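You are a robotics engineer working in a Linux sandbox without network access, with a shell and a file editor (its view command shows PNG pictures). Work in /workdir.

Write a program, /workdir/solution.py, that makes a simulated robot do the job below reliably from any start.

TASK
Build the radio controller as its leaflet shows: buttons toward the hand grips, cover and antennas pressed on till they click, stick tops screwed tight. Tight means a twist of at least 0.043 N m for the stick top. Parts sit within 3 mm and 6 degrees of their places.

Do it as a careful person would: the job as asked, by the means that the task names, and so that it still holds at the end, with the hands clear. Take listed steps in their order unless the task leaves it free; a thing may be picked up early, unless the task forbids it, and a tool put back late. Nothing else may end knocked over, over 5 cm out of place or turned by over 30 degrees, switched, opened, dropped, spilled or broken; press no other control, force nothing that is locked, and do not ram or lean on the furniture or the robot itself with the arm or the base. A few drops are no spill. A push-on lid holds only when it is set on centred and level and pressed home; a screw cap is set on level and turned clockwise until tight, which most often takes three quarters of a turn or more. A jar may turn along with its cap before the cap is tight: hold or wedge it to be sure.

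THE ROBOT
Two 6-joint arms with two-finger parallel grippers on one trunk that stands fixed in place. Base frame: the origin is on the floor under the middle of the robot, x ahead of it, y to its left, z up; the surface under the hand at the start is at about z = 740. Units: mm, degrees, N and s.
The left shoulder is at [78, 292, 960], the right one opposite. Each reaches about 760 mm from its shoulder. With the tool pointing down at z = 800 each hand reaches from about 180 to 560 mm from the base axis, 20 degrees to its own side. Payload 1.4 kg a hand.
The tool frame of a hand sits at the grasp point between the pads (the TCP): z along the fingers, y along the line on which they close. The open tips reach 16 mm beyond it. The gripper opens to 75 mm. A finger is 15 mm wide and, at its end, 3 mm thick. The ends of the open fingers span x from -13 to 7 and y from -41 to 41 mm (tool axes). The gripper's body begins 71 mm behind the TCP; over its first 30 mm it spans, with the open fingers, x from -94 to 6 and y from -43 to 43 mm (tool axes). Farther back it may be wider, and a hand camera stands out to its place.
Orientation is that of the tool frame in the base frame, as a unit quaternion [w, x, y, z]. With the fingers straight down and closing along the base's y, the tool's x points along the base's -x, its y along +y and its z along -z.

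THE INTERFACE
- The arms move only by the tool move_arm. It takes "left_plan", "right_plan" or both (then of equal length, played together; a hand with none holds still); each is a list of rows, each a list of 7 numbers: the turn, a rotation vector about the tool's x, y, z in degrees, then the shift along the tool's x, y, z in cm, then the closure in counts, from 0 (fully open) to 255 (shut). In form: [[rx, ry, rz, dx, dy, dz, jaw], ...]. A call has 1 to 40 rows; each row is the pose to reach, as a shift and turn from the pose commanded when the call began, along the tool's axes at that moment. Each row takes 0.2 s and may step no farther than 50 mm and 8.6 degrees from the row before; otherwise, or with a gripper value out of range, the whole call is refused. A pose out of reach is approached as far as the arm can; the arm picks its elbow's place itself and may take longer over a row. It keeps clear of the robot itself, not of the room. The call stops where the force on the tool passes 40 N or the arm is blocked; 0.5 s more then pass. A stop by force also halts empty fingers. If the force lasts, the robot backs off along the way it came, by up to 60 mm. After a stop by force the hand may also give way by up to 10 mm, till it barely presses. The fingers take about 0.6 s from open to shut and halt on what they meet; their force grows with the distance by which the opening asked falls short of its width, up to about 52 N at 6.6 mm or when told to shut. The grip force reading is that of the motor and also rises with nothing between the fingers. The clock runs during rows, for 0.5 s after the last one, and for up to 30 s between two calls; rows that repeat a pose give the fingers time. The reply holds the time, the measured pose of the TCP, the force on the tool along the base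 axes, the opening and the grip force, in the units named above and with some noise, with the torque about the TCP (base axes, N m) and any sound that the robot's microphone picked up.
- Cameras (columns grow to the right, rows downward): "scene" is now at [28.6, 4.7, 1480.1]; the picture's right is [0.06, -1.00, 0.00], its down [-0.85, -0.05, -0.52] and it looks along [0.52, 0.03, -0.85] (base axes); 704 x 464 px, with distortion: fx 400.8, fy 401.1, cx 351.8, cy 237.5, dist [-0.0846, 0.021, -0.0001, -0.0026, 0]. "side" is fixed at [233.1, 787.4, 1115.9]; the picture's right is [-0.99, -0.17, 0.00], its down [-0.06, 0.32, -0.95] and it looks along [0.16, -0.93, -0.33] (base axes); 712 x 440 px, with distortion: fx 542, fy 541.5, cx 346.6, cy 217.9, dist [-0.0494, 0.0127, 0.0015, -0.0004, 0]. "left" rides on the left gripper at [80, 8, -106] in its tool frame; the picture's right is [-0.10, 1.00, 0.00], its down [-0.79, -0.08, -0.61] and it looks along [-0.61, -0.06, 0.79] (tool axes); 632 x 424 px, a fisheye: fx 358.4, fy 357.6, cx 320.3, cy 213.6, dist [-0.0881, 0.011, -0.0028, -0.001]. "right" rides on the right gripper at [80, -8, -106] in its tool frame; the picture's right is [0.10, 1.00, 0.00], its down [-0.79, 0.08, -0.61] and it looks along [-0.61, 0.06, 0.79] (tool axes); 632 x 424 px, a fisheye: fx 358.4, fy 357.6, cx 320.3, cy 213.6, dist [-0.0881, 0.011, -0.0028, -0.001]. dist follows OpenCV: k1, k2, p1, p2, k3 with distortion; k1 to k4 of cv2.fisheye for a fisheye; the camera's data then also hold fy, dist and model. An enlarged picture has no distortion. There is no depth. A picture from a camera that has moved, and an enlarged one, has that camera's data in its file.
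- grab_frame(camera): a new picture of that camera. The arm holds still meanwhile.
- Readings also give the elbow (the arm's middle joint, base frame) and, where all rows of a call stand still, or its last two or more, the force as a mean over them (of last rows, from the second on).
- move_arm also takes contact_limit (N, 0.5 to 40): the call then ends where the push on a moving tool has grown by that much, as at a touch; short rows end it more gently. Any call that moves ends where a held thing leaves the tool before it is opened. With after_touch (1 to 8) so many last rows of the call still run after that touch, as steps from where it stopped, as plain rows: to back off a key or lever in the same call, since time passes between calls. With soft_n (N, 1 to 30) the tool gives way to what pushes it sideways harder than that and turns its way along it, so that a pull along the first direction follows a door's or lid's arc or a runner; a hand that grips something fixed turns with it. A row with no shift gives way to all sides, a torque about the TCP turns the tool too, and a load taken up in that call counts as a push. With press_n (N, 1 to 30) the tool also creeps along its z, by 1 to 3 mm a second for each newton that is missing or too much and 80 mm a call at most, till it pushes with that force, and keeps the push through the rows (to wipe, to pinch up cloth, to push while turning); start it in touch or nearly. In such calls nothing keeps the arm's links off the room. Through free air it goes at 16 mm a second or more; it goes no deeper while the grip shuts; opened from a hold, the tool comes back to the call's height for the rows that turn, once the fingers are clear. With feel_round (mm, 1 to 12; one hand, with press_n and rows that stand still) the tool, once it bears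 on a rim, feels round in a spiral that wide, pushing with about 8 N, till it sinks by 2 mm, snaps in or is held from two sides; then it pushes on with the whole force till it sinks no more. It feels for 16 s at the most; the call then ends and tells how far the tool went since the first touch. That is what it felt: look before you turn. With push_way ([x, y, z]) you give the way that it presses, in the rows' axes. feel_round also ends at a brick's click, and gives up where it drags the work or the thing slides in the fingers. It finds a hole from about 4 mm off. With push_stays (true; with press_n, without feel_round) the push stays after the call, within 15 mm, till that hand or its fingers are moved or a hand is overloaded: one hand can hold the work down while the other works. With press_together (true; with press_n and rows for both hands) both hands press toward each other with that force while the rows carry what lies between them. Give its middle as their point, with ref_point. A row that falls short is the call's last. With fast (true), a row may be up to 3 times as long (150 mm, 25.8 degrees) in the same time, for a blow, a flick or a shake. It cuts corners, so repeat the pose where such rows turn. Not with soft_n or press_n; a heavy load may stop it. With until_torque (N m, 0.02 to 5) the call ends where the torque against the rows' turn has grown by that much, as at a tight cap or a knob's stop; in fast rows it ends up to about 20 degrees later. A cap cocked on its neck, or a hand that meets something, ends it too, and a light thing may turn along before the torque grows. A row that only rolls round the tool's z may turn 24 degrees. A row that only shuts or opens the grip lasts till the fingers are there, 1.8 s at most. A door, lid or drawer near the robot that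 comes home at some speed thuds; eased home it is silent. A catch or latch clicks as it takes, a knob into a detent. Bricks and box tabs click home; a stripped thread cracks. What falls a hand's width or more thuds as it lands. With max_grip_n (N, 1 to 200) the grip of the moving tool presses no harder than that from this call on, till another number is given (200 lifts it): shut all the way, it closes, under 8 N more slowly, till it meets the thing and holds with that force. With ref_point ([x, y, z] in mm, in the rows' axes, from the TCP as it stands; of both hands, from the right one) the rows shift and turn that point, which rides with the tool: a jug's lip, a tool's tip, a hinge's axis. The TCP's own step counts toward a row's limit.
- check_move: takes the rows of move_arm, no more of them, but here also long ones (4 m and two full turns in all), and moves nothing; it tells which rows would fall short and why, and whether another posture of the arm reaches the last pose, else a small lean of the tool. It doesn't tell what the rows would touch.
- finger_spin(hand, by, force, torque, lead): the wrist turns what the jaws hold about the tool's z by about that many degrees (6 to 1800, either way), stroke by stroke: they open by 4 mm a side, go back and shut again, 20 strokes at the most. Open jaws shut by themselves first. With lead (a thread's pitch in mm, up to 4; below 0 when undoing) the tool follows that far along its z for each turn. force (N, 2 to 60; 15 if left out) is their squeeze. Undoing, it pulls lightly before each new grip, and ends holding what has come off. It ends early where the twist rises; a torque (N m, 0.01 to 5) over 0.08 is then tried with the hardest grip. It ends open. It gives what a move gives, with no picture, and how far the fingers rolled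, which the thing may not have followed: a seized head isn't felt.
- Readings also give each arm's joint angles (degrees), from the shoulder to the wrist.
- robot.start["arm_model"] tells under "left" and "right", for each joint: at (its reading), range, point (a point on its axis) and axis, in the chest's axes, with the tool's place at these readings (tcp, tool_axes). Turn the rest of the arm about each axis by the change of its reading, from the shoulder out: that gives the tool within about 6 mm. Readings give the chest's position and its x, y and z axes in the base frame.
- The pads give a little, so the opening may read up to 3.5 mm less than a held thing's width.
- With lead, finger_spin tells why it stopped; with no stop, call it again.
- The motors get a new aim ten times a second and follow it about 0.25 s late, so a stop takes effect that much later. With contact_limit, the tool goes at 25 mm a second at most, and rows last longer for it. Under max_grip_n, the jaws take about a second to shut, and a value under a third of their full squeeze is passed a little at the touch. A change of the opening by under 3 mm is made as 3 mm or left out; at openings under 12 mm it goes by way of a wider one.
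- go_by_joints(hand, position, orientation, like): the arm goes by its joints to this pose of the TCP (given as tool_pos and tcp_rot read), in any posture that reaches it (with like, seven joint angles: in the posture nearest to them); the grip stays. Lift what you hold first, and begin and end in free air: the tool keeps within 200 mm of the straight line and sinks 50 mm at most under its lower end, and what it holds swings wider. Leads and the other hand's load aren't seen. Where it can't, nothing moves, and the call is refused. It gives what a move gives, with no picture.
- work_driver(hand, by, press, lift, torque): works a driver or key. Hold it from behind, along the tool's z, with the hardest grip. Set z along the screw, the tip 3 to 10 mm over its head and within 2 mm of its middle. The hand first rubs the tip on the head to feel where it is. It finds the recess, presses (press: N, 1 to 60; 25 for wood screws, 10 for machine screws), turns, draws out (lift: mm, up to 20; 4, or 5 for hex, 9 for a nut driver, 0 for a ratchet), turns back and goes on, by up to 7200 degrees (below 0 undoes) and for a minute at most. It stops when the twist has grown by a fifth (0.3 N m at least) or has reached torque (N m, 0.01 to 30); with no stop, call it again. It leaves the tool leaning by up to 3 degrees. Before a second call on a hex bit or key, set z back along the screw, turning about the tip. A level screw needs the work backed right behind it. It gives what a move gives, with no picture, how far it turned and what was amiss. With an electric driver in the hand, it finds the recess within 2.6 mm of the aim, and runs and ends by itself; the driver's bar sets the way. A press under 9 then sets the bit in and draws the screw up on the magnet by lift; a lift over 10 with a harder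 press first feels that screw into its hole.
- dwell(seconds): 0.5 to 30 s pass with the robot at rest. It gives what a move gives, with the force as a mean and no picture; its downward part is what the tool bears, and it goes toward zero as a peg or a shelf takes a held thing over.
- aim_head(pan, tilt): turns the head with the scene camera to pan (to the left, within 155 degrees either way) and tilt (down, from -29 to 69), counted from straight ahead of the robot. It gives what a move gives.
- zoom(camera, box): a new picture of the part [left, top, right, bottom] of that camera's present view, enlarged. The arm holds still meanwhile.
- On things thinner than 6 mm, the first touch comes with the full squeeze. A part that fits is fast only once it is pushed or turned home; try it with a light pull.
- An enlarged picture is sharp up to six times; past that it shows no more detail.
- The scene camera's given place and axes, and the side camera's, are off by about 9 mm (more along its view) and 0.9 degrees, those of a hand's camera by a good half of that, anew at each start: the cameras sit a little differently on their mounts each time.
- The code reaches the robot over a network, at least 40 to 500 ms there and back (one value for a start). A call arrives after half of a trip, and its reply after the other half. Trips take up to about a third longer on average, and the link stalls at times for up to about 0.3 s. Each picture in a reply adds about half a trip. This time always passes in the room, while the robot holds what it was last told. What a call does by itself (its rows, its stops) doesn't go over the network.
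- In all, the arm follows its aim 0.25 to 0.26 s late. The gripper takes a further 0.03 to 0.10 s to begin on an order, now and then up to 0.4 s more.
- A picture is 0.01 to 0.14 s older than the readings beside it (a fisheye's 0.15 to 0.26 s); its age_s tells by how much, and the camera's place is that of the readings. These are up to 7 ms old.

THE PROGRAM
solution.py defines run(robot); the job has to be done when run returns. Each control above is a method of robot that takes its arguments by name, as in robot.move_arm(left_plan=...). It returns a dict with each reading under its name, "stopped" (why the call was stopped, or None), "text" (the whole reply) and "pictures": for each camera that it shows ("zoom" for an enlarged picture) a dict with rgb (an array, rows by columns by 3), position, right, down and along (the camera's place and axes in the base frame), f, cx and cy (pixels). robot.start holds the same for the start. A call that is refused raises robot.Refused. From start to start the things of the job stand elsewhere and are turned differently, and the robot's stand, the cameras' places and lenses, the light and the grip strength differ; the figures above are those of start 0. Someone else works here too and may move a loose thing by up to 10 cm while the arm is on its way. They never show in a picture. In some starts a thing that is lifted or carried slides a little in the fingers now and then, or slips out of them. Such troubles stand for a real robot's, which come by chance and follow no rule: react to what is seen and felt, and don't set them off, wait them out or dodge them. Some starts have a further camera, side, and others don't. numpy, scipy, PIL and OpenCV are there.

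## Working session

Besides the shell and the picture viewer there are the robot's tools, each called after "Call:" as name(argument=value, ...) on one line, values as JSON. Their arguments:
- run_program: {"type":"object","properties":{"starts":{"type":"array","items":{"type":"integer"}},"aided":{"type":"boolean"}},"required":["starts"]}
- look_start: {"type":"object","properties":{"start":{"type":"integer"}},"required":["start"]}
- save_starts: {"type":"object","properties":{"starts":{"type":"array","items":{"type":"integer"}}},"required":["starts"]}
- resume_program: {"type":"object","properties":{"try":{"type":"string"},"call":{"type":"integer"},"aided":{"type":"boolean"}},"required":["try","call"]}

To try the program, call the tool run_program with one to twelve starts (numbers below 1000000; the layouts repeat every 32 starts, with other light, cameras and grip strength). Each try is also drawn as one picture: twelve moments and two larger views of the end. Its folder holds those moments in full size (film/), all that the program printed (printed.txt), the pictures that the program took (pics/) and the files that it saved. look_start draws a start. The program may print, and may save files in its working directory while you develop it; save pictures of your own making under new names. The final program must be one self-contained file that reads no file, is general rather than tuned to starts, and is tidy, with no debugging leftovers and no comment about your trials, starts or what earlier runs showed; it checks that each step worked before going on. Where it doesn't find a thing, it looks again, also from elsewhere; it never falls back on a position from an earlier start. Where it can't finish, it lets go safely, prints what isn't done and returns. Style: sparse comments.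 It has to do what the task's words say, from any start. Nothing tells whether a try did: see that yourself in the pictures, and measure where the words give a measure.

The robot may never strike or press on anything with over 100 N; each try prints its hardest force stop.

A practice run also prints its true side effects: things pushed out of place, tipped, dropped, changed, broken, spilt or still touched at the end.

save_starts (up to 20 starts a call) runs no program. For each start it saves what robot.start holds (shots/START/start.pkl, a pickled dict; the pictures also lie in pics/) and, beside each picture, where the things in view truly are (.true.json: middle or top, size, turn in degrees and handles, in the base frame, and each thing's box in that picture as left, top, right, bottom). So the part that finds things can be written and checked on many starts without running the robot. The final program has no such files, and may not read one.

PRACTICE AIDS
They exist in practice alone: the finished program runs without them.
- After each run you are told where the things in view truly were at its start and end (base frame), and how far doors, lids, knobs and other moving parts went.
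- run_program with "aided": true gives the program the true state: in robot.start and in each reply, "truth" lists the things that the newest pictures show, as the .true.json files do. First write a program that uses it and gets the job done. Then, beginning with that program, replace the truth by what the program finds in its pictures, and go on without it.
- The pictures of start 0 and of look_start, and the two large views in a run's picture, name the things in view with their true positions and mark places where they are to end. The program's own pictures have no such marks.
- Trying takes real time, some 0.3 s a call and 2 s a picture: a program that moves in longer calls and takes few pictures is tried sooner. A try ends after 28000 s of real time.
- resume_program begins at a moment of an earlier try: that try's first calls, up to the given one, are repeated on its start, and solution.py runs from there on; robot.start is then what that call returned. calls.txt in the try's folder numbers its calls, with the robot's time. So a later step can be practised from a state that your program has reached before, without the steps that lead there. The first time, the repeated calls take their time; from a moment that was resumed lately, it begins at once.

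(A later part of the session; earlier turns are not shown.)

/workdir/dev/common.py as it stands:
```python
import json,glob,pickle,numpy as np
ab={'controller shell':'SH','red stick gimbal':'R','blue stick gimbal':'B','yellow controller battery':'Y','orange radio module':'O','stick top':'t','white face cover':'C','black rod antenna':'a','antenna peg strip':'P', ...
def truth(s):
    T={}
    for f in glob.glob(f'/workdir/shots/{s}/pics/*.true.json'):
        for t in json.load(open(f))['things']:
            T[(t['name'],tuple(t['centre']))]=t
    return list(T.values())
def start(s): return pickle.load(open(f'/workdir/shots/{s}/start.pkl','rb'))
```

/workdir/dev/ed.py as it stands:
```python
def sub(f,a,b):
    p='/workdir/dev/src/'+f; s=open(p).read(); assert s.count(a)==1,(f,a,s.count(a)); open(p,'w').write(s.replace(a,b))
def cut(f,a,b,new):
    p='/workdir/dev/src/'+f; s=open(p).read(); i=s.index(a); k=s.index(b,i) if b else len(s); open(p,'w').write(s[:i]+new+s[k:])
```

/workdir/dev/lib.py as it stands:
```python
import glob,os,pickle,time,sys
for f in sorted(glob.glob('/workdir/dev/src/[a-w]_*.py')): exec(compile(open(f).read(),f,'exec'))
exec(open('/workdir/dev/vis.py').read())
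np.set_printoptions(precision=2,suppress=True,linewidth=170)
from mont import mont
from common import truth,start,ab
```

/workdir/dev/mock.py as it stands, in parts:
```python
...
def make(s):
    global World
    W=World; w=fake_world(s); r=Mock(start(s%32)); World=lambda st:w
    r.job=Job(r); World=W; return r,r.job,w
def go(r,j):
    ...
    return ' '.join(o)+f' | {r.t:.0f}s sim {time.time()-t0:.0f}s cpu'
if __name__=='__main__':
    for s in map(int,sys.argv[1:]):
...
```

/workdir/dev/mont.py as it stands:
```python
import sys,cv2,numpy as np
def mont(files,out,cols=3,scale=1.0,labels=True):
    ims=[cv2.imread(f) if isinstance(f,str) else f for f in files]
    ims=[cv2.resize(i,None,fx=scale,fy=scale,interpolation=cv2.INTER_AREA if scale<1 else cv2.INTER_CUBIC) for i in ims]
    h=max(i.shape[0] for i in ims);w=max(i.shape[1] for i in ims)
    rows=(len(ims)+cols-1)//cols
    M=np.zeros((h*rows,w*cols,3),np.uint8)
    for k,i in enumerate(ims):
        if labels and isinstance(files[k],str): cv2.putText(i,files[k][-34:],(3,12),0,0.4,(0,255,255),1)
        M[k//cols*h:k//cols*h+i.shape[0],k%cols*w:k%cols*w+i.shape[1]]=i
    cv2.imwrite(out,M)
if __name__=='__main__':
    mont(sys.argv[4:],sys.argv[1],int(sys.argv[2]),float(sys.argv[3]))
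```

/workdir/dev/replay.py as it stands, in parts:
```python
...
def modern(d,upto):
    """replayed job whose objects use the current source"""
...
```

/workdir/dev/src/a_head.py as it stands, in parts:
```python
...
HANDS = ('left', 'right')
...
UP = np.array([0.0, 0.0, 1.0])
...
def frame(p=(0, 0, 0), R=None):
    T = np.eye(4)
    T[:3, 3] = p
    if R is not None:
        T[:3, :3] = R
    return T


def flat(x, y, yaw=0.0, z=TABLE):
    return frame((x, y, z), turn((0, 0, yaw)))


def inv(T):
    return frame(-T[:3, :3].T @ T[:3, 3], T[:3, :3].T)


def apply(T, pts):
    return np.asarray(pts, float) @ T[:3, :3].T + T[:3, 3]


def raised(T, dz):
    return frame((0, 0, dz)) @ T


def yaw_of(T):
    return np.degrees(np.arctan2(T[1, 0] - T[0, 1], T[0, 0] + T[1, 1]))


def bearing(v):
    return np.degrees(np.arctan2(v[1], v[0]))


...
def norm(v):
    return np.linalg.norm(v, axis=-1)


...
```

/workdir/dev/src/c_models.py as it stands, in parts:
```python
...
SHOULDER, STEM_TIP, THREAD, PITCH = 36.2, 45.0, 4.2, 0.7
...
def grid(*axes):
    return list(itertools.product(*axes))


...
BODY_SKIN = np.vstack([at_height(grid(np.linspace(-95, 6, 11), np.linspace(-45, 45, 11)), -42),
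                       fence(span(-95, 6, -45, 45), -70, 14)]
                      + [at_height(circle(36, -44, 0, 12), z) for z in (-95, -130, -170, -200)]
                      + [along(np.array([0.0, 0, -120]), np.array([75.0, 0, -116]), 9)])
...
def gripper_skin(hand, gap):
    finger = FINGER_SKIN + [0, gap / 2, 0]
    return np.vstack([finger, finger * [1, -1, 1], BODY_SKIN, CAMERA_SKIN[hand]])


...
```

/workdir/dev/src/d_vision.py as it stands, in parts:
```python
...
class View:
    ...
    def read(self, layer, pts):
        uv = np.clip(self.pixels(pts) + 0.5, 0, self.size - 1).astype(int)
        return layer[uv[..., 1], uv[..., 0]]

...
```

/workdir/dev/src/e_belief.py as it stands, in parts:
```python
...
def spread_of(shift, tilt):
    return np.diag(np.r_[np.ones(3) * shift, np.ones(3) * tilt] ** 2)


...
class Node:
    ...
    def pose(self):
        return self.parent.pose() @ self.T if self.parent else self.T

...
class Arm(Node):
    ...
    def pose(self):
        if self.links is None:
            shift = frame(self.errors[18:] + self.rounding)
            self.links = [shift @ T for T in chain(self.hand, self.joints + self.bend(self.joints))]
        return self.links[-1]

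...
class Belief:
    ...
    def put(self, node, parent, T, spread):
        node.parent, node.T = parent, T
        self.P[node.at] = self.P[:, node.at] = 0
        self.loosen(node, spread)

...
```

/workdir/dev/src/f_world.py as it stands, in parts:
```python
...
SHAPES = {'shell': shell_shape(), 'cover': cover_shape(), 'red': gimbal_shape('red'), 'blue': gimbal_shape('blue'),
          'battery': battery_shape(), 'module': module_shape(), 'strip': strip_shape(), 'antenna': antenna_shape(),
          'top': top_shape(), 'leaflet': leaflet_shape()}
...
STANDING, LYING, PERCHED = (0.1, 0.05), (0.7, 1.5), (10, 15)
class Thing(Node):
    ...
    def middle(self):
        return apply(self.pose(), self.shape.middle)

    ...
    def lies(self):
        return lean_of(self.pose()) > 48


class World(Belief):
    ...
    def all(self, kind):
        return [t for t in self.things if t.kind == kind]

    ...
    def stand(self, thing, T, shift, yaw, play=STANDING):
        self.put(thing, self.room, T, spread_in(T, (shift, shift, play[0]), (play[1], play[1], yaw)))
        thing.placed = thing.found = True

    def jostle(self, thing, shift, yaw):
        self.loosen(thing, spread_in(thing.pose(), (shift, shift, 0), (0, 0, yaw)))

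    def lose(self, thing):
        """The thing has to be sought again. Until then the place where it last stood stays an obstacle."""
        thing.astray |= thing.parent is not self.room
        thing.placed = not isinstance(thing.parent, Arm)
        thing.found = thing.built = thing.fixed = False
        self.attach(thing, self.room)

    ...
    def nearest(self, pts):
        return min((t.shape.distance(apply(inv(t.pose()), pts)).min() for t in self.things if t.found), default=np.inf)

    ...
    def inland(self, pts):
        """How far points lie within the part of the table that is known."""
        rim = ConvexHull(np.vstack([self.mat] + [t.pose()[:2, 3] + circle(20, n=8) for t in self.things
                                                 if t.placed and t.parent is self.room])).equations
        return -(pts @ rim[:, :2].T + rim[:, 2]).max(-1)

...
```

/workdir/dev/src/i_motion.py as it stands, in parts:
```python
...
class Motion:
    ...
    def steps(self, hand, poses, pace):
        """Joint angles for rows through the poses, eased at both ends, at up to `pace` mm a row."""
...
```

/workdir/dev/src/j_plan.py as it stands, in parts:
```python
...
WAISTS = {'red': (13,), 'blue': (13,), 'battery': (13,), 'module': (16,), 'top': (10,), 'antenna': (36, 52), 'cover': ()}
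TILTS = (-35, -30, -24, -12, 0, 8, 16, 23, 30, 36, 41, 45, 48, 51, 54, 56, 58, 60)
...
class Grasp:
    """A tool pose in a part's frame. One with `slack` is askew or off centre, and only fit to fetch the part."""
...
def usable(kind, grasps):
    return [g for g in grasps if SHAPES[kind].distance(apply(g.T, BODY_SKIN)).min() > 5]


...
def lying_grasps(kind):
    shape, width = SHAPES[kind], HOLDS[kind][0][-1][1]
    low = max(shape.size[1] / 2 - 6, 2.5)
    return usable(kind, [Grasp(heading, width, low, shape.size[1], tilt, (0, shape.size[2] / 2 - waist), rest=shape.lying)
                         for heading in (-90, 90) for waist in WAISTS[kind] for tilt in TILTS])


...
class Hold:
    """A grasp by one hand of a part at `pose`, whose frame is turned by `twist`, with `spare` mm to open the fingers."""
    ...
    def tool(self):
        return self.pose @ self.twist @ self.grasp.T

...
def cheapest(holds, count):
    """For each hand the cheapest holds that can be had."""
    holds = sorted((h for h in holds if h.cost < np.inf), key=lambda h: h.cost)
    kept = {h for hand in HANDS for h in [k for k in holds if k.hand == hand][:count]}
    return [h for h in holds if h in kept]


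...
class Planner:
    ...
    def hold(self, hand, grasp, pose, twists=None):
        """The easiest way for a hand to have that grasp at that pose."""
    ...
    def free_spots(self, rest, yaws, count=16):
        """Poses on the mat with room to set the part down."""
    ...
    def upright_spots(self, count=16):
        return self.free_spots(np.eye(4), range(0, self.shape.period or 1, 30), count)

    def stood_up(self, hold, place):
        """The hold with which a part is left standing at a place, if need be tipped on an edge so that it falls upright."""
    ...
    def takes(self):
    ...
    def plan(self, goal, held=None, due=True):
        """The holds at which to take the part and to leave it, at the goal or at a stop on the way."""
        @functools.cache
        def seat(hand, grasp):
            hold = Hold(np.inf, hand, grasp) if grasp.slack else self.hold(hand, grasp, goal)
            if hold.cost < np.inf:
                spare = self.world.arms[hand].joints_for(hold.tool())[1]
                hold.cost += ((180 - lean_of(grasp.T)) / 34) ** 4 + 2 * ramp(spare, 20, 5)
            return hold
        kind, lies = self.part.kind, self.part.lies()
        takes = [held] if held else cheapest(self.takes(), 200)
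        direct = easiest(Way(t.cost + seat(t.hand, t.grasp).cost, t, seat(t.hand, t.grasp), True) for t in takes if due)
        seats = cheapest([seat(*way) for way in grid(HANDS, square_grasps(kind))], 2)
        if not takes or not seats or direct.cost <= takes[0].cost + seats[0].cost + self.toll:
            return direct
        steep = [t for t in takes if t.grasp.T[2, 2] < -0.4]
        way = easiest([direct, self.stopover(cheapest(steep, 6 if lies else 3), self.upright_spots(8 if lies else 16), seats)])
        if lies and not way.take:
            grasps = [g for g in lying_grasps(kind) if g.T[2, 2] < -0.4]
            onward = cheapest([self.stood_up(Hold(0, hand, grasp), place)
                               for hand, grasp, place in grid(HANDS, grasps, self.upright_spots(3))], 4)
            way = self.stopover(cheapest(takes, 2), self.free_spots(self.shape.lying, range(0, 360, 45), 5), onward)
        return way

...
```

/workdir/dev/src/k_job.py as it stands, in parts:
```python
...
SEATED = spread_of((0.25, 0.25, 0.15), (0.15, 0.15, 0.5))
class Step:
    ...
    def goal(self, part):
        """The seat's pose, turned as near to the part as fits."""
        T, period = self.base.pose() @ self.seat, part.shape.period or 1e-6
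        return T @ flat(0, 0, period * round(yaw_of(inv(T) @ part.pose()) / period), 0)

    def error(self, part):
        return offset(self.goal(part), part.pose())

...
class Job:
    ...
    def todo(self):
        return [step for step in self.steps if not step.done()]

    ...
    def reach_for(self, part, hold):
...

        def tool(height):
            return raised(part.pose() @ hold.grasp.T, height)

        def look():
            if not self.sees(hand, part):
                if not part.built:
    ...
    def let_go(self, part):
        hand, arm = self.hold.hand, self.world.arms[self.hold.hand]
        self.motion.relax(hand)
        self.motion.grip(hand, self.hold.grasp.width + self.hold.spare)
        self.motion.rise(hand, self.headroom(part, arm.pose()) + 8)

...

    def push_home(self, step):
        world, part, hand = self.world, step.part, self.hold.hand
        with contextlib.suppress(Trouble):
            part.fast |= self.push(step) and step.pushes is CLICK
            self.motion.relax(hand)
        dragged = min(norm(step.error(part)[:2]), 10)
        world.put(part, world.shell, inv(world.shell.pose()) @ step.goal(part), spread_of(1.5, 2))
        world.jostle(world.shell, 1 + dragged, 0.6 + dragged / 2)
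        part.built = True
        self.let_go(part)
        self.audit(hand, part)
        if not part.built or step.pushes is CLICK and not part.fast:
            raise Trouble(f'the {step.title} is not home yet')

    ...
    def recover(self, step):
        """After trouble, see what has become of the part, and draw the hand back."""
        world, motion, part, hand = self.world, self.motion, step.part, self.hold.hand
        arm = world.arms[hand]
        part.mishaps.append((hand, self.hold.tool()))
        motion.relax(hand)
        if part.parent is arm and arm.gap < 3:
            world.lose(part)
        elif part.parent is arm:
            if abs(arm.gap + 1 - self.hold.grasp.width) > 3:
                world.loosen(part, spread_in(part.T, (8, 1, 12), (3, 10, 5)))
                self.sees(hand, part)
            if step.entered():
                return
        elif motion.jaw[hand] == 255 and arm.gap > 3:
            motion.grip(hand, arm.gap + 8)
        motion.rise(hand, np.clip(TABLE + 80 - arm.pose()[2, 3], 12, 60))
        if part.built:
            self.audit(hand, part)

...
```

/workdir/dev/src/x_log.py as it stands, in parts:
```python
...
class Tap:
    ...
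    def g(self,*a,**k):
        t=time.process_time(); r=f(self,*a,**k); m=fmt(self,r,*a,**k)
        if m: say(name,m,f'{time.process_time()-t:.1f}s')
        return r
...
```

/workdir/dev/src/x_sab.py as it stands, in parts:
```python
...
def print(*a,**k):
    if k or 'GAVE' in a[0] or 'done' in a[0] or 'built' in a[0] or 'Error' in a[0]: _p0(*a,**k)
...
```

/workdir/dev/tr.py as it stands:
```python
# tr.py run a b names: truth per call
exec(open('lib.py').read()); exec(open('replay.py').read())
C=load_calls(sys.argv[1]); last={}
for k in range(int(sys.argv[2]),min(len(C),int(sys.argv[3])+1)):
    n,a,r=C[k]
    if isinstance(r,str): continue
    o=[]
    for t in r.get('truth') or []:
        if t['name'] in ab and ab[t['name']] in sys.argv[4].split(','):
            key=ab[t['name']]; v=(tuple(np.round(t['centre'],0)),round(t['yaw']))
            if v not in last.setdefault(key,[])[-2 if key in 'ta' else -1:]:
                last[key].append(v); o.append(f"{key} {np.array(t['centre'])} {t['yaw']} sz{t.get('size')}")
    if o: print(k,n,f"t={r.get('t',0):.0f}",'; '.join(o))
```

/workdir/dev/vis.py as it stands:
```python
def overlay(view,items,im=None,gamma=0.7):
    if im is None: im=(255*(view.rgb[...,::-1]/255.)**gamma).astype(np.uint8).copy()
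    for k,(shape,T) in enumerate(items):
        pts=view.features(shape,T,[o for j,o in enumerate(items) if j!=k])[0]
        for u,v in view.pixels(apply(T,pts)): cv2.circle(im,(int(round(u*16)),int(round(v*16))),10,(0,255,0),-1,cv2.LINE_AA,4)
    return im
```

```bash
cd /workdir/dev; grep -vE "\] (track|match)" ../runs/022_start17/log.txt | awk -F'[][]' '$2>=401 && $2<=425' | cut -c1-150 | head -30; python tr.py 022_start17 400 420 t | head; cat replay.py | head -60
```

```text
[401] before grip [-0.38  1.17  0.64 -0.15 -0.01  0.04]
[404] held [ 0.76  0.06  1.55  0.1  -0.    0.05] 13.6 0
[404] plan top 0.3 0.7s
[404] PLAN leave top True 0.2850551179801445 0.2850551179801445 [452.58 123.77 785.43]
[404] route left to [450.94 126.71 830.47] n17 top 843 0.2s
[405] TROUBLE left arm: SABOTAGE top
[409] any_pose top [450.87 124.41 765.  ] none 0.1s
[410] any_pose top [407.33  66.51 755.  ] none 0.1s
[411] any_pose top [371.76  74.46 755.  ] none 0.1s
[412] any_pose top [316.99  92.57 755.  ] e0.13 c1.00 seen1.00 0.2s
[412] find_fallen scene top False [450.84 124.41 807.66] yaw -59.9 lean 0.2 0.6s
[413] identify top False [450.84 124.41 807.66] yaw -59.9 lean 0.2 0.0s
[414] identify top False [450.84 124.41 807.66] yaw -59.9 lean 0.2 0.0s
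[415] identify top False [450.84 124.41 807.66] yaw -59.9 lean 0.2 0.0s
[416] identify top False [450.84 124.41 807.66] yaw -59.9 lean 0.2 0.0s
[416] scan scene missing ['top'] leaflet 1.59 0.9s
[418] any_pose top [450.87 124.41 765.  ] none 0.1s
[419] any_pose top [460.27 141.57 755.  ] none 0.1s
[420] any_pose top [422.99  81.54 755.  ] e0.37 c1.00 seen0.93 0.4s
[421] any_pose top [246.83 160.25 755.  ] e0.59 c1.00 seen1.00 0.6s
[421] find_fallen right top False [450.84 124.41 807.66] yaw -59.9 lean 0.2 1.4s
[421] scan right missing ['top'] leaflet 1.59 1.5s
[423] any_pose top [450.87 124.41 765.  ] e0.33 c1.00 seen0.87 0.5s
[424] any_pose top [521.36  62.25 755.  ] e0.73 c1.00 seen0.42 0.4s
[425] any_pose top [502.03 -91.33 755.  ] none 0.0s
400 move_arm t=478 t [247. 158. 749.] 53.0 sz[15.0, 15.0, 17.0]; t [268. 108. 749.] 64.0 sz[15.0, 15.0, 17.0]
402 move_arm t=480 t [268. 109. 749.] 64.0 sz[15.0, 15.0, 17.0]
403 move_arm t=482 t [247. 158. 749.] 53.0 sz[15.0, 15.0, 17.0]; t [267. 109. 773.] 64.0 sz[15.0, 15.0, 17.0]
405 move_arm t=489 t [452. 122. 794.] -25.0 sz[15.0, 15.0, 17.0]
406 move_arm t=491 t [247. 158. 749.] 53.0 sz[15.0, 15.0, 17.0]
# replay(run_dir, upto): re-run the current src against the recorded replies; returns the job at that call
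class Done(BaseException): pass
class Refused(Exception): pass
def load_calls(d):
    out=[]
    with open(f'/workdir/runs/{d}/calls.pkl','rb') as f:
        while True:
            try: out.append(pickle.load(f))
            except EOFError: return out
def fat(r):
    r=dict(r); r['pictures']={k:dict(p,rgb=cv2.imdecode(p['rgb'],1)) for k,p in r['pictures'].items()}; return r
class Replay:
    Refused=Refused
    def __init__(s,d,upto=None):
        s.calls=load_calls(d); s.start=fat(s.calls[0][2]); s.k=0; s.upto=upto or len(s.calls)-1
    def __getattr__(s,name):
        def call(**k):
            if s.k>=s.upto: raise Done()
            s.k+=1; n,a,r=s.calls[s.k]
            if n!=name: print('diverged at',s.k,n,name); raise Done()
            if isinstance(r,str): raise Refused(r)
            return fat(r)
        return call
def replay(d,upto=None):
    src=open(f'/workdir/runs/{d}/solution.py').read().replace("open('log.txt','w')","open('/tmp/log.txt','w')").replace("open('calls.pkl','wb')","open('/dev/null','wb')")
    g={}; exec(compile(src,d,'exec'),g); jobs=[]; init=g['Job'].__init__
    def i2(self,*a): init(self,*a); jobs.append(self)
    g['Job'].__init__=i2
    try: g['run'](Replay(d,upto))
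    except Done: pass
    jobs[0].g=g; return jobs[0]
def modern(d,upto):
    """replayed job whose objects use the current source"""
    import io
    with contextlib.redirect_stdout(io.StringIO()): j=replay(d,upto)
    w=j.world
    for o in [j,w,j.eyes,j.motion,w.room]+w.nodes+j.steps: o.__class__=globals()[type(o).__name__]
    for t in w.things+[w.leaflet]:
        t.shape=SHAPES[t.kind]
        for k,v in vars(Thing(t.kind,w.room)).items(): vars(t).setdefault(k,v)
    j.calls=j.eyes.robot._r.calls
    return j
def view_of(j,k):
    n,a,r=j.calls[k]; p=list(fat(r)['pictures'].values())[0]
    return j.eyes.view(a['camera'],p if n=='zoom' else straighten(p))
```

```bash
cd /workdir/dev; cat > t44.py <<'EOF'
exec(open('lib.py').read()); exec(open('replay.py').read())
def say(*a): pass
j=modern(sys.argv[1],int(sys.argv[2])); w=j.world
del j.calls; j.eyes.robot=j.motion.robot=None; del j.g
part=[t for t in w.all(sys.argv[3]) if t.lies()][0]
st=[s for s in j.todo() if s.kind==part.kind][0]
pickle.dump(j,open('/tmp/j44.pkl','wb'))
pl=Planner(w,part); takes=cheapest(pl.takes(),200)
print(part.pose()[:3,3],part.middle(),[(t.kind,t.middle().round()) for t in w.things if t.parent is w.room])
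print([(h.hand,h.grasp.tilt,round(h.cost,1),round(h.grasp.T[2,2],2)) for h in takes])
EOF
OMP_NUM_THREADS=1 timeout 570 python t44.py 022_start4 634 antenna
```

```text
Traceback (most recent call last):
  File "/workdir/dev/t44.py", line 7, in <module>
    pickle.dump(j,open('/tmp/j44.pkl','wb'))
    ~~~~~~~~~~~^^^^^^^^^^^^^^^^^^^^^^^^^^^^^
_pickle.PicklingError: Can't pickle <class 'Hold'>: attribute lookup Hold on builtins failed
```

```bash
cd /workdir/dev; sed -i "s/^pickle.dump(j/j.hold=j.origin=None\npickle.dump(j/" t44.py; time OMP_NUM_THREADS=1 timeout 570 python t44.py 022_start4 634 antenna
```

```text
[296.91  14.26 747.  ] [257.54  28.85 746.13] [('shell', array([380., 144., 752.])), ('strip', array([536.,  14., 749.])), ('antenna', array([258.,  29., 746.]))]
[('right', -12, np.float64(0.6), np.float64(0.21)), ('left', -12, np.float64(0.6), np.float64(0.21)), ('left', 0, np.float64(0.7), np.float64(-0.0)), ('right', 23, np.float64(0.7), np.float64(0.39)), ('left', -12, np.float64(0.8), np.float64(0.21)), ('right', -24, np.float64(0.9), np.float64(0.41)), ('left', -24, np.float64(0.9), np.float64(0.41)), ('right', 30, np.float64(0.9), np.float64(0.5)), ('right', -12, np.float64(1.0), np.float64(0.21)), ('right', -30, np.float64(1.1), np.float64(0.5)), ('right', 16, np.float64(1.1), np.float64(0.28)), ('left', -30, np.float64(1.1), np.float64(0.5)), ('right', -24, np.float64(1.1), np.float64(0.41)), ('left', -24, np.float64(1.1), np.float64(0.41)), ('right', 30, np.float64(1.1), np.float64(0.5)), ('left', -30, np.float64(1.4), np.float64(0.5)), ('right', -30, np.float64(1.4), np.float64(0.5)), ('right', 36, np.float64(1.4), np.float64(0.59)), ('right', 36, np.float64(1.4), np.float64(0.59)), ('right', 41, np.float64(2.1), np.float64(0.66)), ('right', 41, np.float64(2.5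), np.float64(0.66))]
real	2m35.707s
user	2m35.346s
sys	0m0.855s
```

```bash
cd /workdir/dev; cat > t45.py <<'EOF'
exec(open('lib.py').read())
j=pickle.load(open('/tmp/j44.pkl','rb')); w=j.world
for t in w.things+[w.leaflet]: t.shape=SHAPES[t.kind]
part=[t for t in w.all('antenna') if t.lies()][0]; kind='antenna'
st=[s for s in j.todo() if s.kind==part.kind][0]
pl=Planner(w,part); takes=cheapest(pl.takes(),200)
grasps = [g for g in lying_grasps(kind) if g.T[2, 2] < -0.4]
print([T[:2,3].round() for T in pl.upright_spots(3)])
onward = cheapest([pl.stood_up(Hold(0, hand, grasp), place) for hand, grasp, place in grid(HANDS, grasps, pl.upright_spots(3))], 40)
print([(h.hand,h.grasp.tilt,float(round(h.cost,1)),float(round(h.grasp.T[2,2],2))) for h in onward])
places=pl.free_spots(pl.shape.lying, range(0, 360, 45), 5)
for P in places:
    print(P[:2,3].round(),round(bearing(P[:3,2])),[float(round(pl.hold(h.hand,h.grasp,P).cost,1)) for h in cheapest(onward,4)],[float(round(pl.hold(h.hand,h.grasp,P).cost,1)) for h in cheapest(takes,2)])
t0=time.time(); print(pl.plan(st.goal(part)).cost,time.time()-t0)
EOF
OMP_NUM_THREADS=1 python t45.py
```

```text
[array([384., -28.]), array([352.,   4.]), array([415.,  -7.])]
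[('right', 60, 0.7, -0.87), ('right', 60, 0.7, -0.87), ('right', 60, 0.7, -0.87), ('left', 60, 0.7, -0.87), ('left', 60, 0.7, -0.87), ('left', 60, 0.7, -0.87), ('right', 58, 0.7, -0.85), ('right', 58, 0.7, -0.85), ('right', 58, 0.7, -0.85), ('left', 58, 0.7, -0.85), ('left', 58, 0.7, -0.85), ('left', 58, 0.7, -0.85), ('left', 60, 0.8, -0.87), ('right', 60, 0.8, -0.87), ('right', 60, 0.8, -0.87), ('right', 60, 0.8, -0.87), ('left', 60, 0.8, -0.87), ('left', 60, 0.8, -0.87), ('right', 56, 0.8, -0.83), ('right', 56, 0.8, -0.83), ('right', 56, 0.8, -0.83), ('left', 56, 0.8, -0.83), ('left', 56, 0.8, -0.83), ('left', 56, 0.9, -0.83), ('left', 58, 0.9, -0.85), ('right', 58, 0.9, -0.85), ('right', 58, 0.9, -0.85), ('right', 58, 0.9, -0.85), ('left', 58, 0.9, -0.85), ('left', 58, 0.9, -0.85), ('right', 54, 0.9, -0.81), ('right', 54, 0.9, -0.81), ('right', 54, 0.9, -0.81), ('left', 54, 0.9, -0.81), ('left', 56, 0.9, -0.83), ('right', 56, 0.9, -0.83), ('right', 56, 0.9, -0.83), ('right', 56, 0.9, -0.83), ('left', 56, 0.9, -0.83), ('left', 56, 0.9, -0.83), ('left', 54, 1.0, -0.81), ('right', 54, 1.0, -0.81), ('right', 54, 1.0, -0.81), ('right', 54, 1.0, -0.81), ('left', 54, 1.0, -0.81), ('right', 51, 1.0, -0.78), ('right', 51, 1.0, -0.78), ('right', 51, 1.0, -0.78), ('left', 51, 1.0, -0.78), ('left', 51, 1.0, -0.78), ('left', 54, 1.0, -0.81), ('left', 51, 1.1, -0.78), ('right', 51, 1.1, -0.78), ('right', 51, 1.1, -0.78), ('right', 51, 1.1, -0.78), ('left', 51, 1.1, -0.78), ('left', 54, 1.1, -0.81), ('right', 48, 1.1, -0.74), ('right', 48, 1.1, -0.74), ('right', 48, 1.1, -0.74), ('left', 48, 1.1, -0.74), ('left', 48, 1.1, -0.74), ('right', 48, 1.2, -0.74), ('right', 48, 1.2, -0.74), ('right', 48, 1.2, -0.74), ('left', 48, 1.2, -0.74), ('left', 48, 1.2, -0.74), ('left', 51, 1.3, -0.78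), ('right', 45, 1.3, -0.71), ('right', 45, 1.3, -0.71), ('right', 45, 1.3, -0.71), ('left', 45, 1.3, -0.71), ('left', 54, 1.4, -0.81), ('right', 45, 1.4, -0.71), ('left', 45, 1.4, -0.71), ('left', 45, 1.4, -0.71), ('left', 45, 1.4, -0.71), ('left', 51, 1.5, -0.78), ('left', 41, 1.5, -0.66), ('left', 41, 1.5, -0.66)]
[384.  14.] -90 [inf, inf, inf, inf, inf, inf, inf, inf] [inf, inf, inf, inf]
[354.   2.] -45 [inf, inf, inf, inf, inf, inf, inf, inf] [1.3, inf, inf, 0.6]
[342. -28.] 0 [inf, inf, inf, inf, inf, inf, inf, inf] [inf, inf, inf, 0.6]
[354. -58.] 45 [inf, inf, inf, inf, inf, inf, inf, inf] [inf, inf, inf, 0.6]
[384. -70.] 90 [inf, inf, inf, inf, inf, inf, inf, inf] [inf, inf, 0.4, 0.6]
[413. -58.] 135 [inf, inf, inf, inf, inf, inf, inf, inf] [0.4, inf, 0.9, 0.6]
[426. -28.] 180 [inf, inf, inf, inf, inf, inf, inf, inf] [0.4, inf, 0.4, inf]
[413.   2.] -135 [inf, inf, inf, inf, inf, inf, inf, inf] [0.6, 0.4, 0.3, inf]
[352.  46.] -90 [inf, inf, inf, inf, inf, inf, inf, inf] [inf, inf, inf, inf]
[322.  33.] -45 [inf, inf, inf, inf, inf, inf, inf, inf] [1.3, inf, inf, 0.7]
[310.   4.] 0 [inf, inf, inf, inf, inf, inf, inf, inf] [inf, inf, inf, 0.6]
[322. -26.] 45 [inf, inf, inf, inf, inf, inf, inf, inf] [inf, inf, 0.3, 0.6]
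[352. -38.] 90 [inf, inf, inf, inf, inf, inf, inf, inf] [inf, inf, inf, 0.7]
[382. -26.] 135 [inf, inf, inf, inf, inf, inf, inf, inf] [0.4, 1.8, 0.3, 1.5]
[394.   3.] 180 [inf, inf, inf, inf, inf, inf, inf, inf] [0.4, 0.4, 0.3, inf]
[382.  33.] -135 [inf, inf, inf, inf, inf, inf, inf, inf] [inf, inf, inf, inf]
[415.  35.] -90 [inf, inf, inf, inf, inf, inf, inf, inf] [inf, inf, inf, inf]
[385.  23.] -45 [inf, inf, inf, inf, inf, inf, inf, inf] [inf, inf, inf, 0.6]
[373.  -7.] 0 [inf, inf, inf, inf, inf, inf, inf, inf] [inf, inf, inf, 0.6]
[385. -37.] 45 [inf, inf, inf, inf, inf, inf, inf, inf] [inf, inf, 0.3, 0.6]
[415. -49.] 90 [inf, inf, inf, inf, inf, inf, inf, inf] [inf, inf, 0.5, 0.6]
[445. -37.] 135 [inf, inf, inf, inf, inf, inf, inf, inf] [0.4, inf, inf, 0.6]
[457.  -7.] 180 [inf, inf, inf, inf, inf, inf, inf, inf] [inf, inf, 0.8, inf]
[445.  23.] -135 [inf, inf, inf, inf, inf, inf, inf, inf] [inf, 0.4, 0.3, inf]
[342.  25.] 0 [inf, inf, inf, inf, inf, inf, inf, inf] [inf, inf, inf, 0.9]
[354.  -5.] 45 [inf, inf, inf, inf, inf, inf, inf, inf] [inf, 0.4, 0.3, 0.6]
[426.  24.] 180 [inf, inf, inf, inf, inf, inf, inf, inf] [1.2, 0.7, 0.3, inf]
[291.  65.] -45 [inf, inf, inf, inf, inf, inf, inf, inf] [1.3, inf, inf, 1.5]
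[278.  35.] 0 [inf, inf, inf, inf, inf, inf, inf, inf] [1.7, inf, inf, inf]
[350.   5.] 135 [inf, inf, inf, inf, inf, inf, inf, inf] [0.4, 0.4, 0.4, 1.5]
[362.  35.] 180 [inf, inf, inf, inf, inf, inf, inf, inf] [inf, inf, inf, inf]
inf 5.4942786693573
```

```bash
cd /workdir/dev; python - <<'EOF'
from ed import *
sub('src/j_plan.py',"""    return usable(kind, [Grasp(heading, width, low, shape.size[1], tilt, (0, shape.size[2] / 2 - waist), rest=shape.lying)
                         for heading in (-90, 90) for waist in WAISTS[kind] for tilt in TILTS])
""","""    grasps = [Grasp(heading, width, low, shape.size[1], tilt, (0, shape.size[2] / 2 - waist), rest=shape.lying)
              for heading in (-90, 90) for waist in WAISTS[kind] for tilt in TILTS]
    return [g for g in usable(kind, grasps) if apply(shape.lying @ g.T, BODY_SKIN)[:, 2].min() > 0]
""")
sub('src/j_plan.py',"grid(HANDS, grasps, self.upright_spots(3))], 4)","grid(HANDS, grasps, self.upright_spots(2))], 8)")
sub('src/k_job.py',"""        def tool(height):
            return raised(part.pose() @ hold.grasp.T, height)

        def look():""","""        def tool(height):
            across = part.pose()[:3, :3] @ hold.grasp.across
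            return frame(height * (UP - across[2] * across)) @ part.pose() @ hold.grasp.T

        def look():""")
sub('src/k_job.py',"""        dragged = min(norm(step.error(part)[:2]), 10)
        world.put(part, world.shell, inv(world.shell.pose()) @ step.goal(part), spread_of(1.5, 2))
        world.jostle(world.shell, 1 + dragged, 0.6 + dragged / 2)
        part.built = True
        self.let_go(part)""","""        dragged = min(norm(step.error(part)[:2]), 10)
        self.presume_seated(step)
        world.jostle(world.shell, 1 + dragged, 0.6 + dragged / 2)
        self.let_go(part)""")
sub('src/k_job.py',"""    def push_home(self, step):""","""    def presume_seated(self, step):
        shell = self.world.shell
        self.world.put(step.part, shell, inv(shell.pose()) @ step.goal(step.part), spread_of(1.5, 2))
        step.part.built = True

    def push_home(self, step):""")
sub('src/k_job.py',"""        if part.parent is arm and arm.gap < 3:
            world.lose(part)
""","""        if part.parent is arm and arm.gap < 3:
            if part.shape.period or norm(step.error(part)[:2]) > 8:
                world.lose(part)
            else:
                # A round part that fell right over its stem or peg has likely landed on it.
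                self.presume_seated(step)
""")
EOF
OMP_NUM_THREADS=1 python t45.py | tail -1
```

```text
inf 5.581766605377197Traceback (most recent call last):
  File "<stdin>", line 2, in <module>
  File "/workdir/dev/ed.py", line 2, in sub
    p='/workdir/dev/src/'+f; s=open(p).read(); assert s.count(a)==1,(f,a,s.count(a)); open(p,'w').write(s.replace(a,b))
                               ~~~~^^^
FileNotFoundError: [Errno 2] No such file or directory: '/workdir/dev/src/src/j_plan.py'
```

```bash
cd /workdir/dev; python - <<'EOF'
from ed import *
sub('j_plan.py',"""    return usable(kind, [Grasp(heading, width, low, shape.size[1], tilt, (0, shape.size[2] / 2 - waist), rest=shape.lying)
                         for heading in (-90, 90) for waist in WAISTS[kind] for tilt in TILTS])
""","""    grasps = [Grasp(heading, width, low, shape.size[1], tilt, (0, shape.size[2] / 2 - waist), rest=shape.lying)
              for heading in (-90, 90) for waist in WAISTS[kind] for tilt in TILTS]
    return [g for g in usable(kind, grasps) if apply(shape.lying @ g.T, BODY_SKIN)[:, 2].min() > 0]
""")
sub('j_plan.py',"grid(HANDS, grasps, self.upright_spots(3))], 4)","grid(HANDS, grasps, self.upright_spots(2))], 8)")
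sub('k_job.py',"""        def tool(height):
            return raised(part.pose() @ hold.grasp.T, height)

        def look():""","""        def tool(height):
            across = part.pose()[:3, :3] @ hold.grasp.across
            return frame(height * (UP - across[2] * across)) @ part.pose() @ hold.grasp.T

        def look():""")
sub('k_job.py',"""        dragged = min(norm(step.error(part)[:2]), 10)
        world.put(part, world.shell, inv(world.shell.pose()) @ step.goal(part), spread_of(1.5, 2))
        world.jostle(world.shell, 1 + dragged, 0.6 + dragged / 2)
        part.built = True
        self.let_go(part)""","""        dragged = min(norm(step.error(part)[:2]), 10)
        self.presume_seated(step)
        world.jostle(world.shell, 1 + dragged, 0.6 + dragged / 2)
        self.let_go(part)""")
sub('k_job.py',"""    def push_home(self, step):""","""    def presume_seated(self, step):
        shell = self.world.shell
        self.world.put(step.part, shell, inv(shell.pose()) @ step.goal(step.part), spread_of(1.5, 2))
        step.part.built = True

    def push_home(self, step):""")
sub('k_job.py',"""        if part.parent is arm and arm.gap < 3:
            world.lose(part)
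""","""        if part.parent is arm and arm.gap < 3:
            if part.shape.period or norm(step.error(part)[:2]) > 8:
                world.lose(part)
            else:
                # A round part that fell right over its stem or peg has likely landed on it.
                self.presume_seated(step)
""")
EOF
OMP_NUM_THREADS=1 python t45.py | tail -1
```

```text
inf 6.068680763244629
```

```bash
cd /workdir/dev; cat >> t45.py <<'EOF'
print('----')
print([(g.tilt,round(float(g.point[2])),float(round(g.T[2,2],2)),round(float(apply(pl.shape.lying@g.T,BODY_SKIN)[:,2].min()),1),round(float(apply(pl.shape.lying@g.T,gripper_skin('left',20))[:,2].min()),1)) for g in grasps])
for P in places[:8]:
    print(P[:2,3].round(),round(bearing(P[:3,2])),[float(round(pl.hold('right',g,P).cost,1)) for g in grasps])
EOF
OMP_NUM_THREADS=1 python t45.py | sed -n '2p;/----/,$p' | cut -c1-900
```

```text
[('right', 60, 0.7, -0.87), ('right', 60, 0.7, -0.87), ('right', 60, 0.7, -0.87), ('left', 60, 0.7, -0.87), ('left', 60, 0.7, -0.87), ('left', 60, 0.7, -0.87), ('right', 58, 0.7, -0.85), ('right', 58, 0.7, -0.85), ('right', 58, 0.7, -0.85), ('left', 58, 0.7, -0.85), ('left', 58, 0.7, -0.85), ('left', 58, 0.7, -0.85), ('left', 60, 0.8, -0.87), ('right', 60, 0.8, -0.87), ('right', 60, 0.8, -0.87), ('right', 60, 0.8, -0.87), ('left', 60, 0.8, -0.87), ('left', 60, 0.8, -0.87), ('right', 56, 0.8, -0.83), ('right', 56, 0.8, -0.83), ('right', 56, 0.8, -0.83), ('left', 56, 0.8, -0.83), ('left', 56, 0.8, -0.83), ('left', 56, 0.9, -0.83), ('left', 58, 0.9, -0.85), ('right', 58, 0.9, -0.85), ('right', 58, 0.9, -0.85), ('right', 58, 0.9, -0.85), ('left', 58, 0.9, -0.85), ('left', 58, 0.9, -0.85), ('right', 54, 0.9, -0.81), ('right', 54, 0.9, -0.81), ('right', 54, 0.9, -0.81), ('left', 54, 0.9, -0.81
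----
[(-30, 36, -0.5, 7.6, 2.3), (-24, 36, -0.41, 18.8, 2.4), (-30, 52, -0.5, 7.6, 2.4), (-24, 52, -0.41, 18.8, 2.4), (30, 36, -0.5, 52.9, 2.5), (36, 36, -0.59, 49.6, 2.5), (41, 36, -0.66, 46.5, 2.5), (45, 36, -0.71, 43.7, 2.5), (48, 36, -0.74, 41.5, 2.5), (51, 36, -0.78, 36.0, 2.5), (54, 36, -0.81, 28.4, 1.0), (56, 36, -0.83, 23.4, -5.0), (58, 36, -0.85, 18.3, -11.0), (60, 36, -0.87, 13.2, -17.0), (30, 52, -0.5, 52.9, 2.5), (36, 52, -0.59, 49.6, 2.5), (41, 52, -0.66, 46.5, 2.5), (45, 52, -0.71, 43.7, 2.5), (48, 52, -0.74, 41.5, 2.5), (51, 52, -0.78, 36.0, 2.5), (54, 52, -0.81, 28.4, 1.0), (56, 52, -0.83, 23.4, -5.0), (58, 52, -0.85, 18.3, -11.0), (60, 52, -0.87, 13.2, -17.0)]
[384.  14.] -90 [inf, inf, inf, inf, 0.8, 1.0, 1.1, 1.3, 1.5, 1.6, 2.3, inf, inf, inf, 0.9, 1.1, 1.3, 1.4, 1.6, 1.7, 2.4, inf, inf, inf]
[354.   2.] -45 [0.8, 0.6, 0.9, 0.7, 0.8, 1.0, 1.1, 1.4, 1.9, 2.7, inf, inf, inf, inf, 0.9, 1.1, 1.3, 1.9, 2.6, inf, inf, inf, inf, inf]
[342. -28.] 0 [inf, 1.4, inf, inf, inf, inf, inf, inf, inf, inf, inf, inf, inf, inf, inf, inf, inf, inf, inf, inf, inf, inf, inf, inf]
[354. -58.] 45 [inf, inf, inf, inf, inf, inf, inf, inf, inf, inf, inf, inf, inf, inf, inf, inf, inf, inf, inf, inf, inf, inf, inf, inf]
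[384. -70.] 90 [inf, 2.1, inf, inf, inf, inf, inf, inf, inf, inf, inf, inf, inf, inf, inf, inf, inf, inf, inf, inf, inf, inf, inf, inf]
[413. -58.] 135 [inf, 1.5, inf, 1.8, 0.8, 1.0, 1.1, 1.3, 1.5, 1.6, 2.3, inf, inf, inf, 0.9, 1.1, 1.3, 1.4, 1.6, 1.7, 2.4, inf, inf, inf]
[426. -28.] 180 [inf, inf, inf, inf, 0.8, 1.0, 1.1, 1.3, 1.5, 1.6, 2.3, inf, inf, inf, 0.9, 1.1, 1.3, 1.4, 1.6, 1.7, 2.4, inf, inf, inf]
[413.   2.] -135 [inf, inf, inf, inf, 0.8, 1.0, 1.1, 1.3, 1.5, 1.6, 2.3, inf, inf, inf, 0.9, 1.1, 1.3, 1.4, 1.6, 1.7, 2.4, inf, inf, inf]
```

```bash
cd /workdir/dev; python - <<'EOF'
from ed import *
sub('j_plan.py',"if apply(shape.lying @ g.T, BODY_SKIN)[:, 2].min() > 0]","if apply(shape.lying @ g.T, gripper_skin('left', width))[:, 2].min() > 2]")
EOF
OMP_NUM_THREADS=1 python t45.py | grep -B1 -e '----' | head -1; cat mk.sh; grep -n "say(" src/[a-w]_*.py | wc -l
```

```text
5.558322789808008 3.5564658641815186
#!/bin/bash
# mk.sh [extra files]: concatenates the sources into solution.py
cd /workdir/dev; cat src/[a-w]_*.py "$@" > ../solution.py; python3 -m py_compile ../solution.py && wc -l ../solution.py; rm -rf ../__pycache__
13
```

```bash
cd /workdir/dev; cat fakeworld.py; cat > t46.py <<'EOF'
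# kinematic test of fallen parts: t46.py seed n
src=open('mock.py').read().split("if __name__")[0]; exec(src)
rng=np.random.default_rng(int(sys.argv[1]))
for it in range(int(sys.argv[2])):
    L=int(rng.integers(32)); k=int(rng.choice([2,3,3,5,6,7,7,8,8]))
    r,j,w=make(L)
    for st in j.steps[:k]:
        p=[t for t in w.all(st.kind) if not t.built][0]; st.part=p
        w.put(p,w.shell,inv(w.shell.pose())@raised(st.base.pose()@st.seat,-THREAD*(p.kind=='top')),SEATED); p.built=p.fast=p.fixed=True
    st=j.steps[k]; j.steps=j.steps[:k+1]+[s for s in j.steps[k+1:]]; p=[t for t in w.all(st.kind) if not t.built][0]
    home=p.pose()[:2,3]; p.found=False
    for _ in range(200):
        s=rng.choice([0,0,rng.uniform()]); c=home*(1-s)+s*w.shell.pose()[:2,3]+rng.normal(0,p.shape.radius*0.8+4,2)
        T=flat(*c,rng.uniform(0,360))@p.shape.lying
        if w.nearest(apply(T,p.shape.edges[:,:3]))>0.5 and w.inland(apply(T,p.shape.edges[:,:3])[:,:2]).min()>-5: break
    w.stand(p,T,1,1,LYING); todo=j.todo; j.todo=lambda: [] if st.part and st.part.built else todo(); j.survey=lambda:None
    print(L,k,p.kind,c.round(),round(yaw_of(T@inv(p.shape.lying))),go(r,j),flush=True)
EOF
export OMP_NUM_THREADS=1; (timeout 560 python t46.py 1 45 > /tmp/f0.txt 2>&1 &) ; timeout 560 python t46.py 2 45 > /tmp/f1.txt 2>&1; sleep 10; cat /tmp/f0.txt /tmp/f1.txt | wc -l;  cat /tmp/f0.txt /tmp/f1.txt | grep -E "STUCK|\[the|Error|\[there" | cut -c1-220
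```

```text
KIND={'SH':'shell','R':'red','B':'blue','Y':'battery','O':'module','t':'top','C':'cover','a':'antenna','P':'strip','L':'leaflet'}
def true_poses(s):
    out=[]; seen=[]
    for q in [s%32]+[x for x in (32,33,34,35,39,40,52,59,61,64,1000,1001,5002) if x%32==s%32]:
        for t in truth(q):
            if t['name'] not in ab: continue
            k=KIND[ab[t['name']]]
            if any(k==k2 and norm(np.subtract(c,t['centre']))<5 for k2,c in seen): continue
            seen.append((k,t['centre']))
            out.append((k,flat(*t['centre'][:2],t['yaw'])@frame({'shell':(0,3,0),'leaflet':(0,-95,0),'antenna':(0,0,8)}.get(k,(0,0,0)))))
    return out
def fake_world(s):
    w=World(start(s%32))
    for k,T in true_poses(s): w.stand([t for t in w.all(k)+[w.leaflet] if not t.found][0],T,1,1)
    nut=[t for q in [s%32]+[x for x in (39,40,52,59,61) if x%32==s%32] for t in truth(q) if t['name']=='brass thumb nut']
    nut=nut or [dict(yaw=-45,centre=[250,460,746])]
    yaw=nut[0]['yaw']; R=turn((0,0,yaw)); n=min(nut,key=lambda t:np.dot(t['centre'],R[:,1]))
    w.table=frame(np.r_[n['centre'][:2],TABLE],R); P=apply(inv(w.table),TABLE_SPOTS)
    w.lay_mat((P[...,0]>105)&(P[...,0]<748)&(P[...,1]>-325)&(P[...,1]<400))
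    return w
82
15 6 top [ 572. -120.] -170 [there is no way to get hold of the top of the blue stick] STUCK too many tries at the top of the blue stick | 7s sim 8s cpu
13 3 module [ 210. -467.] -30 [there is no way to get hold of the radio module] STUCK too many tries at the radio module | 7s sim 2s cpu
11 8 antenna [674.  90.] 153 [there is no way to get hold of the antenna by the blue stick] STUCK too many tries at the antenna by the blue stick | 7s sim 3s cpu
5 3 module [ 630. -194.] -158 [there is no way to get hold of the radio module] STUCK too many tries at the radio module | 7s sim 2s cpu
28 2 battery [ 200. -453.] -143 [there is no way to get hold of the battery] STUCK too many tries at the battery | 7s sim 2s cpu
7 8 antenna [723. -63.] -144 [there is no way to get hold of the antenna by the blue stick] STUCK too many tries at the antenna by the blue stick | 6s sim 4s cpu
13 8 antenna [ 239. -605.] 57 [there is no way to get hold of the antenna by the blue stick] STUCK too many tries at the antenna by the blue stick | 7s sim 2s cpu
```

```bash
cd /workdir/dev; ./mk.sh src/x_log.py src/x_run.py; cat src/x_run.py; OMP_NUM_THREADS=1 python mock.py 3
```

```text
2313 ../solution.py
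_run=run
def run(robot):
    try: _run(Tap(robot))
    except Exception: say(traceback.format_exc()); print(traceback.format_exc().splitlines()[-1])
3 red:l0 blu:l0 bat:r30 mod:r8 cov:r30 top:r0 top:l8 ant:r0 ant:r-12 | 754s sim 15s cpu
```

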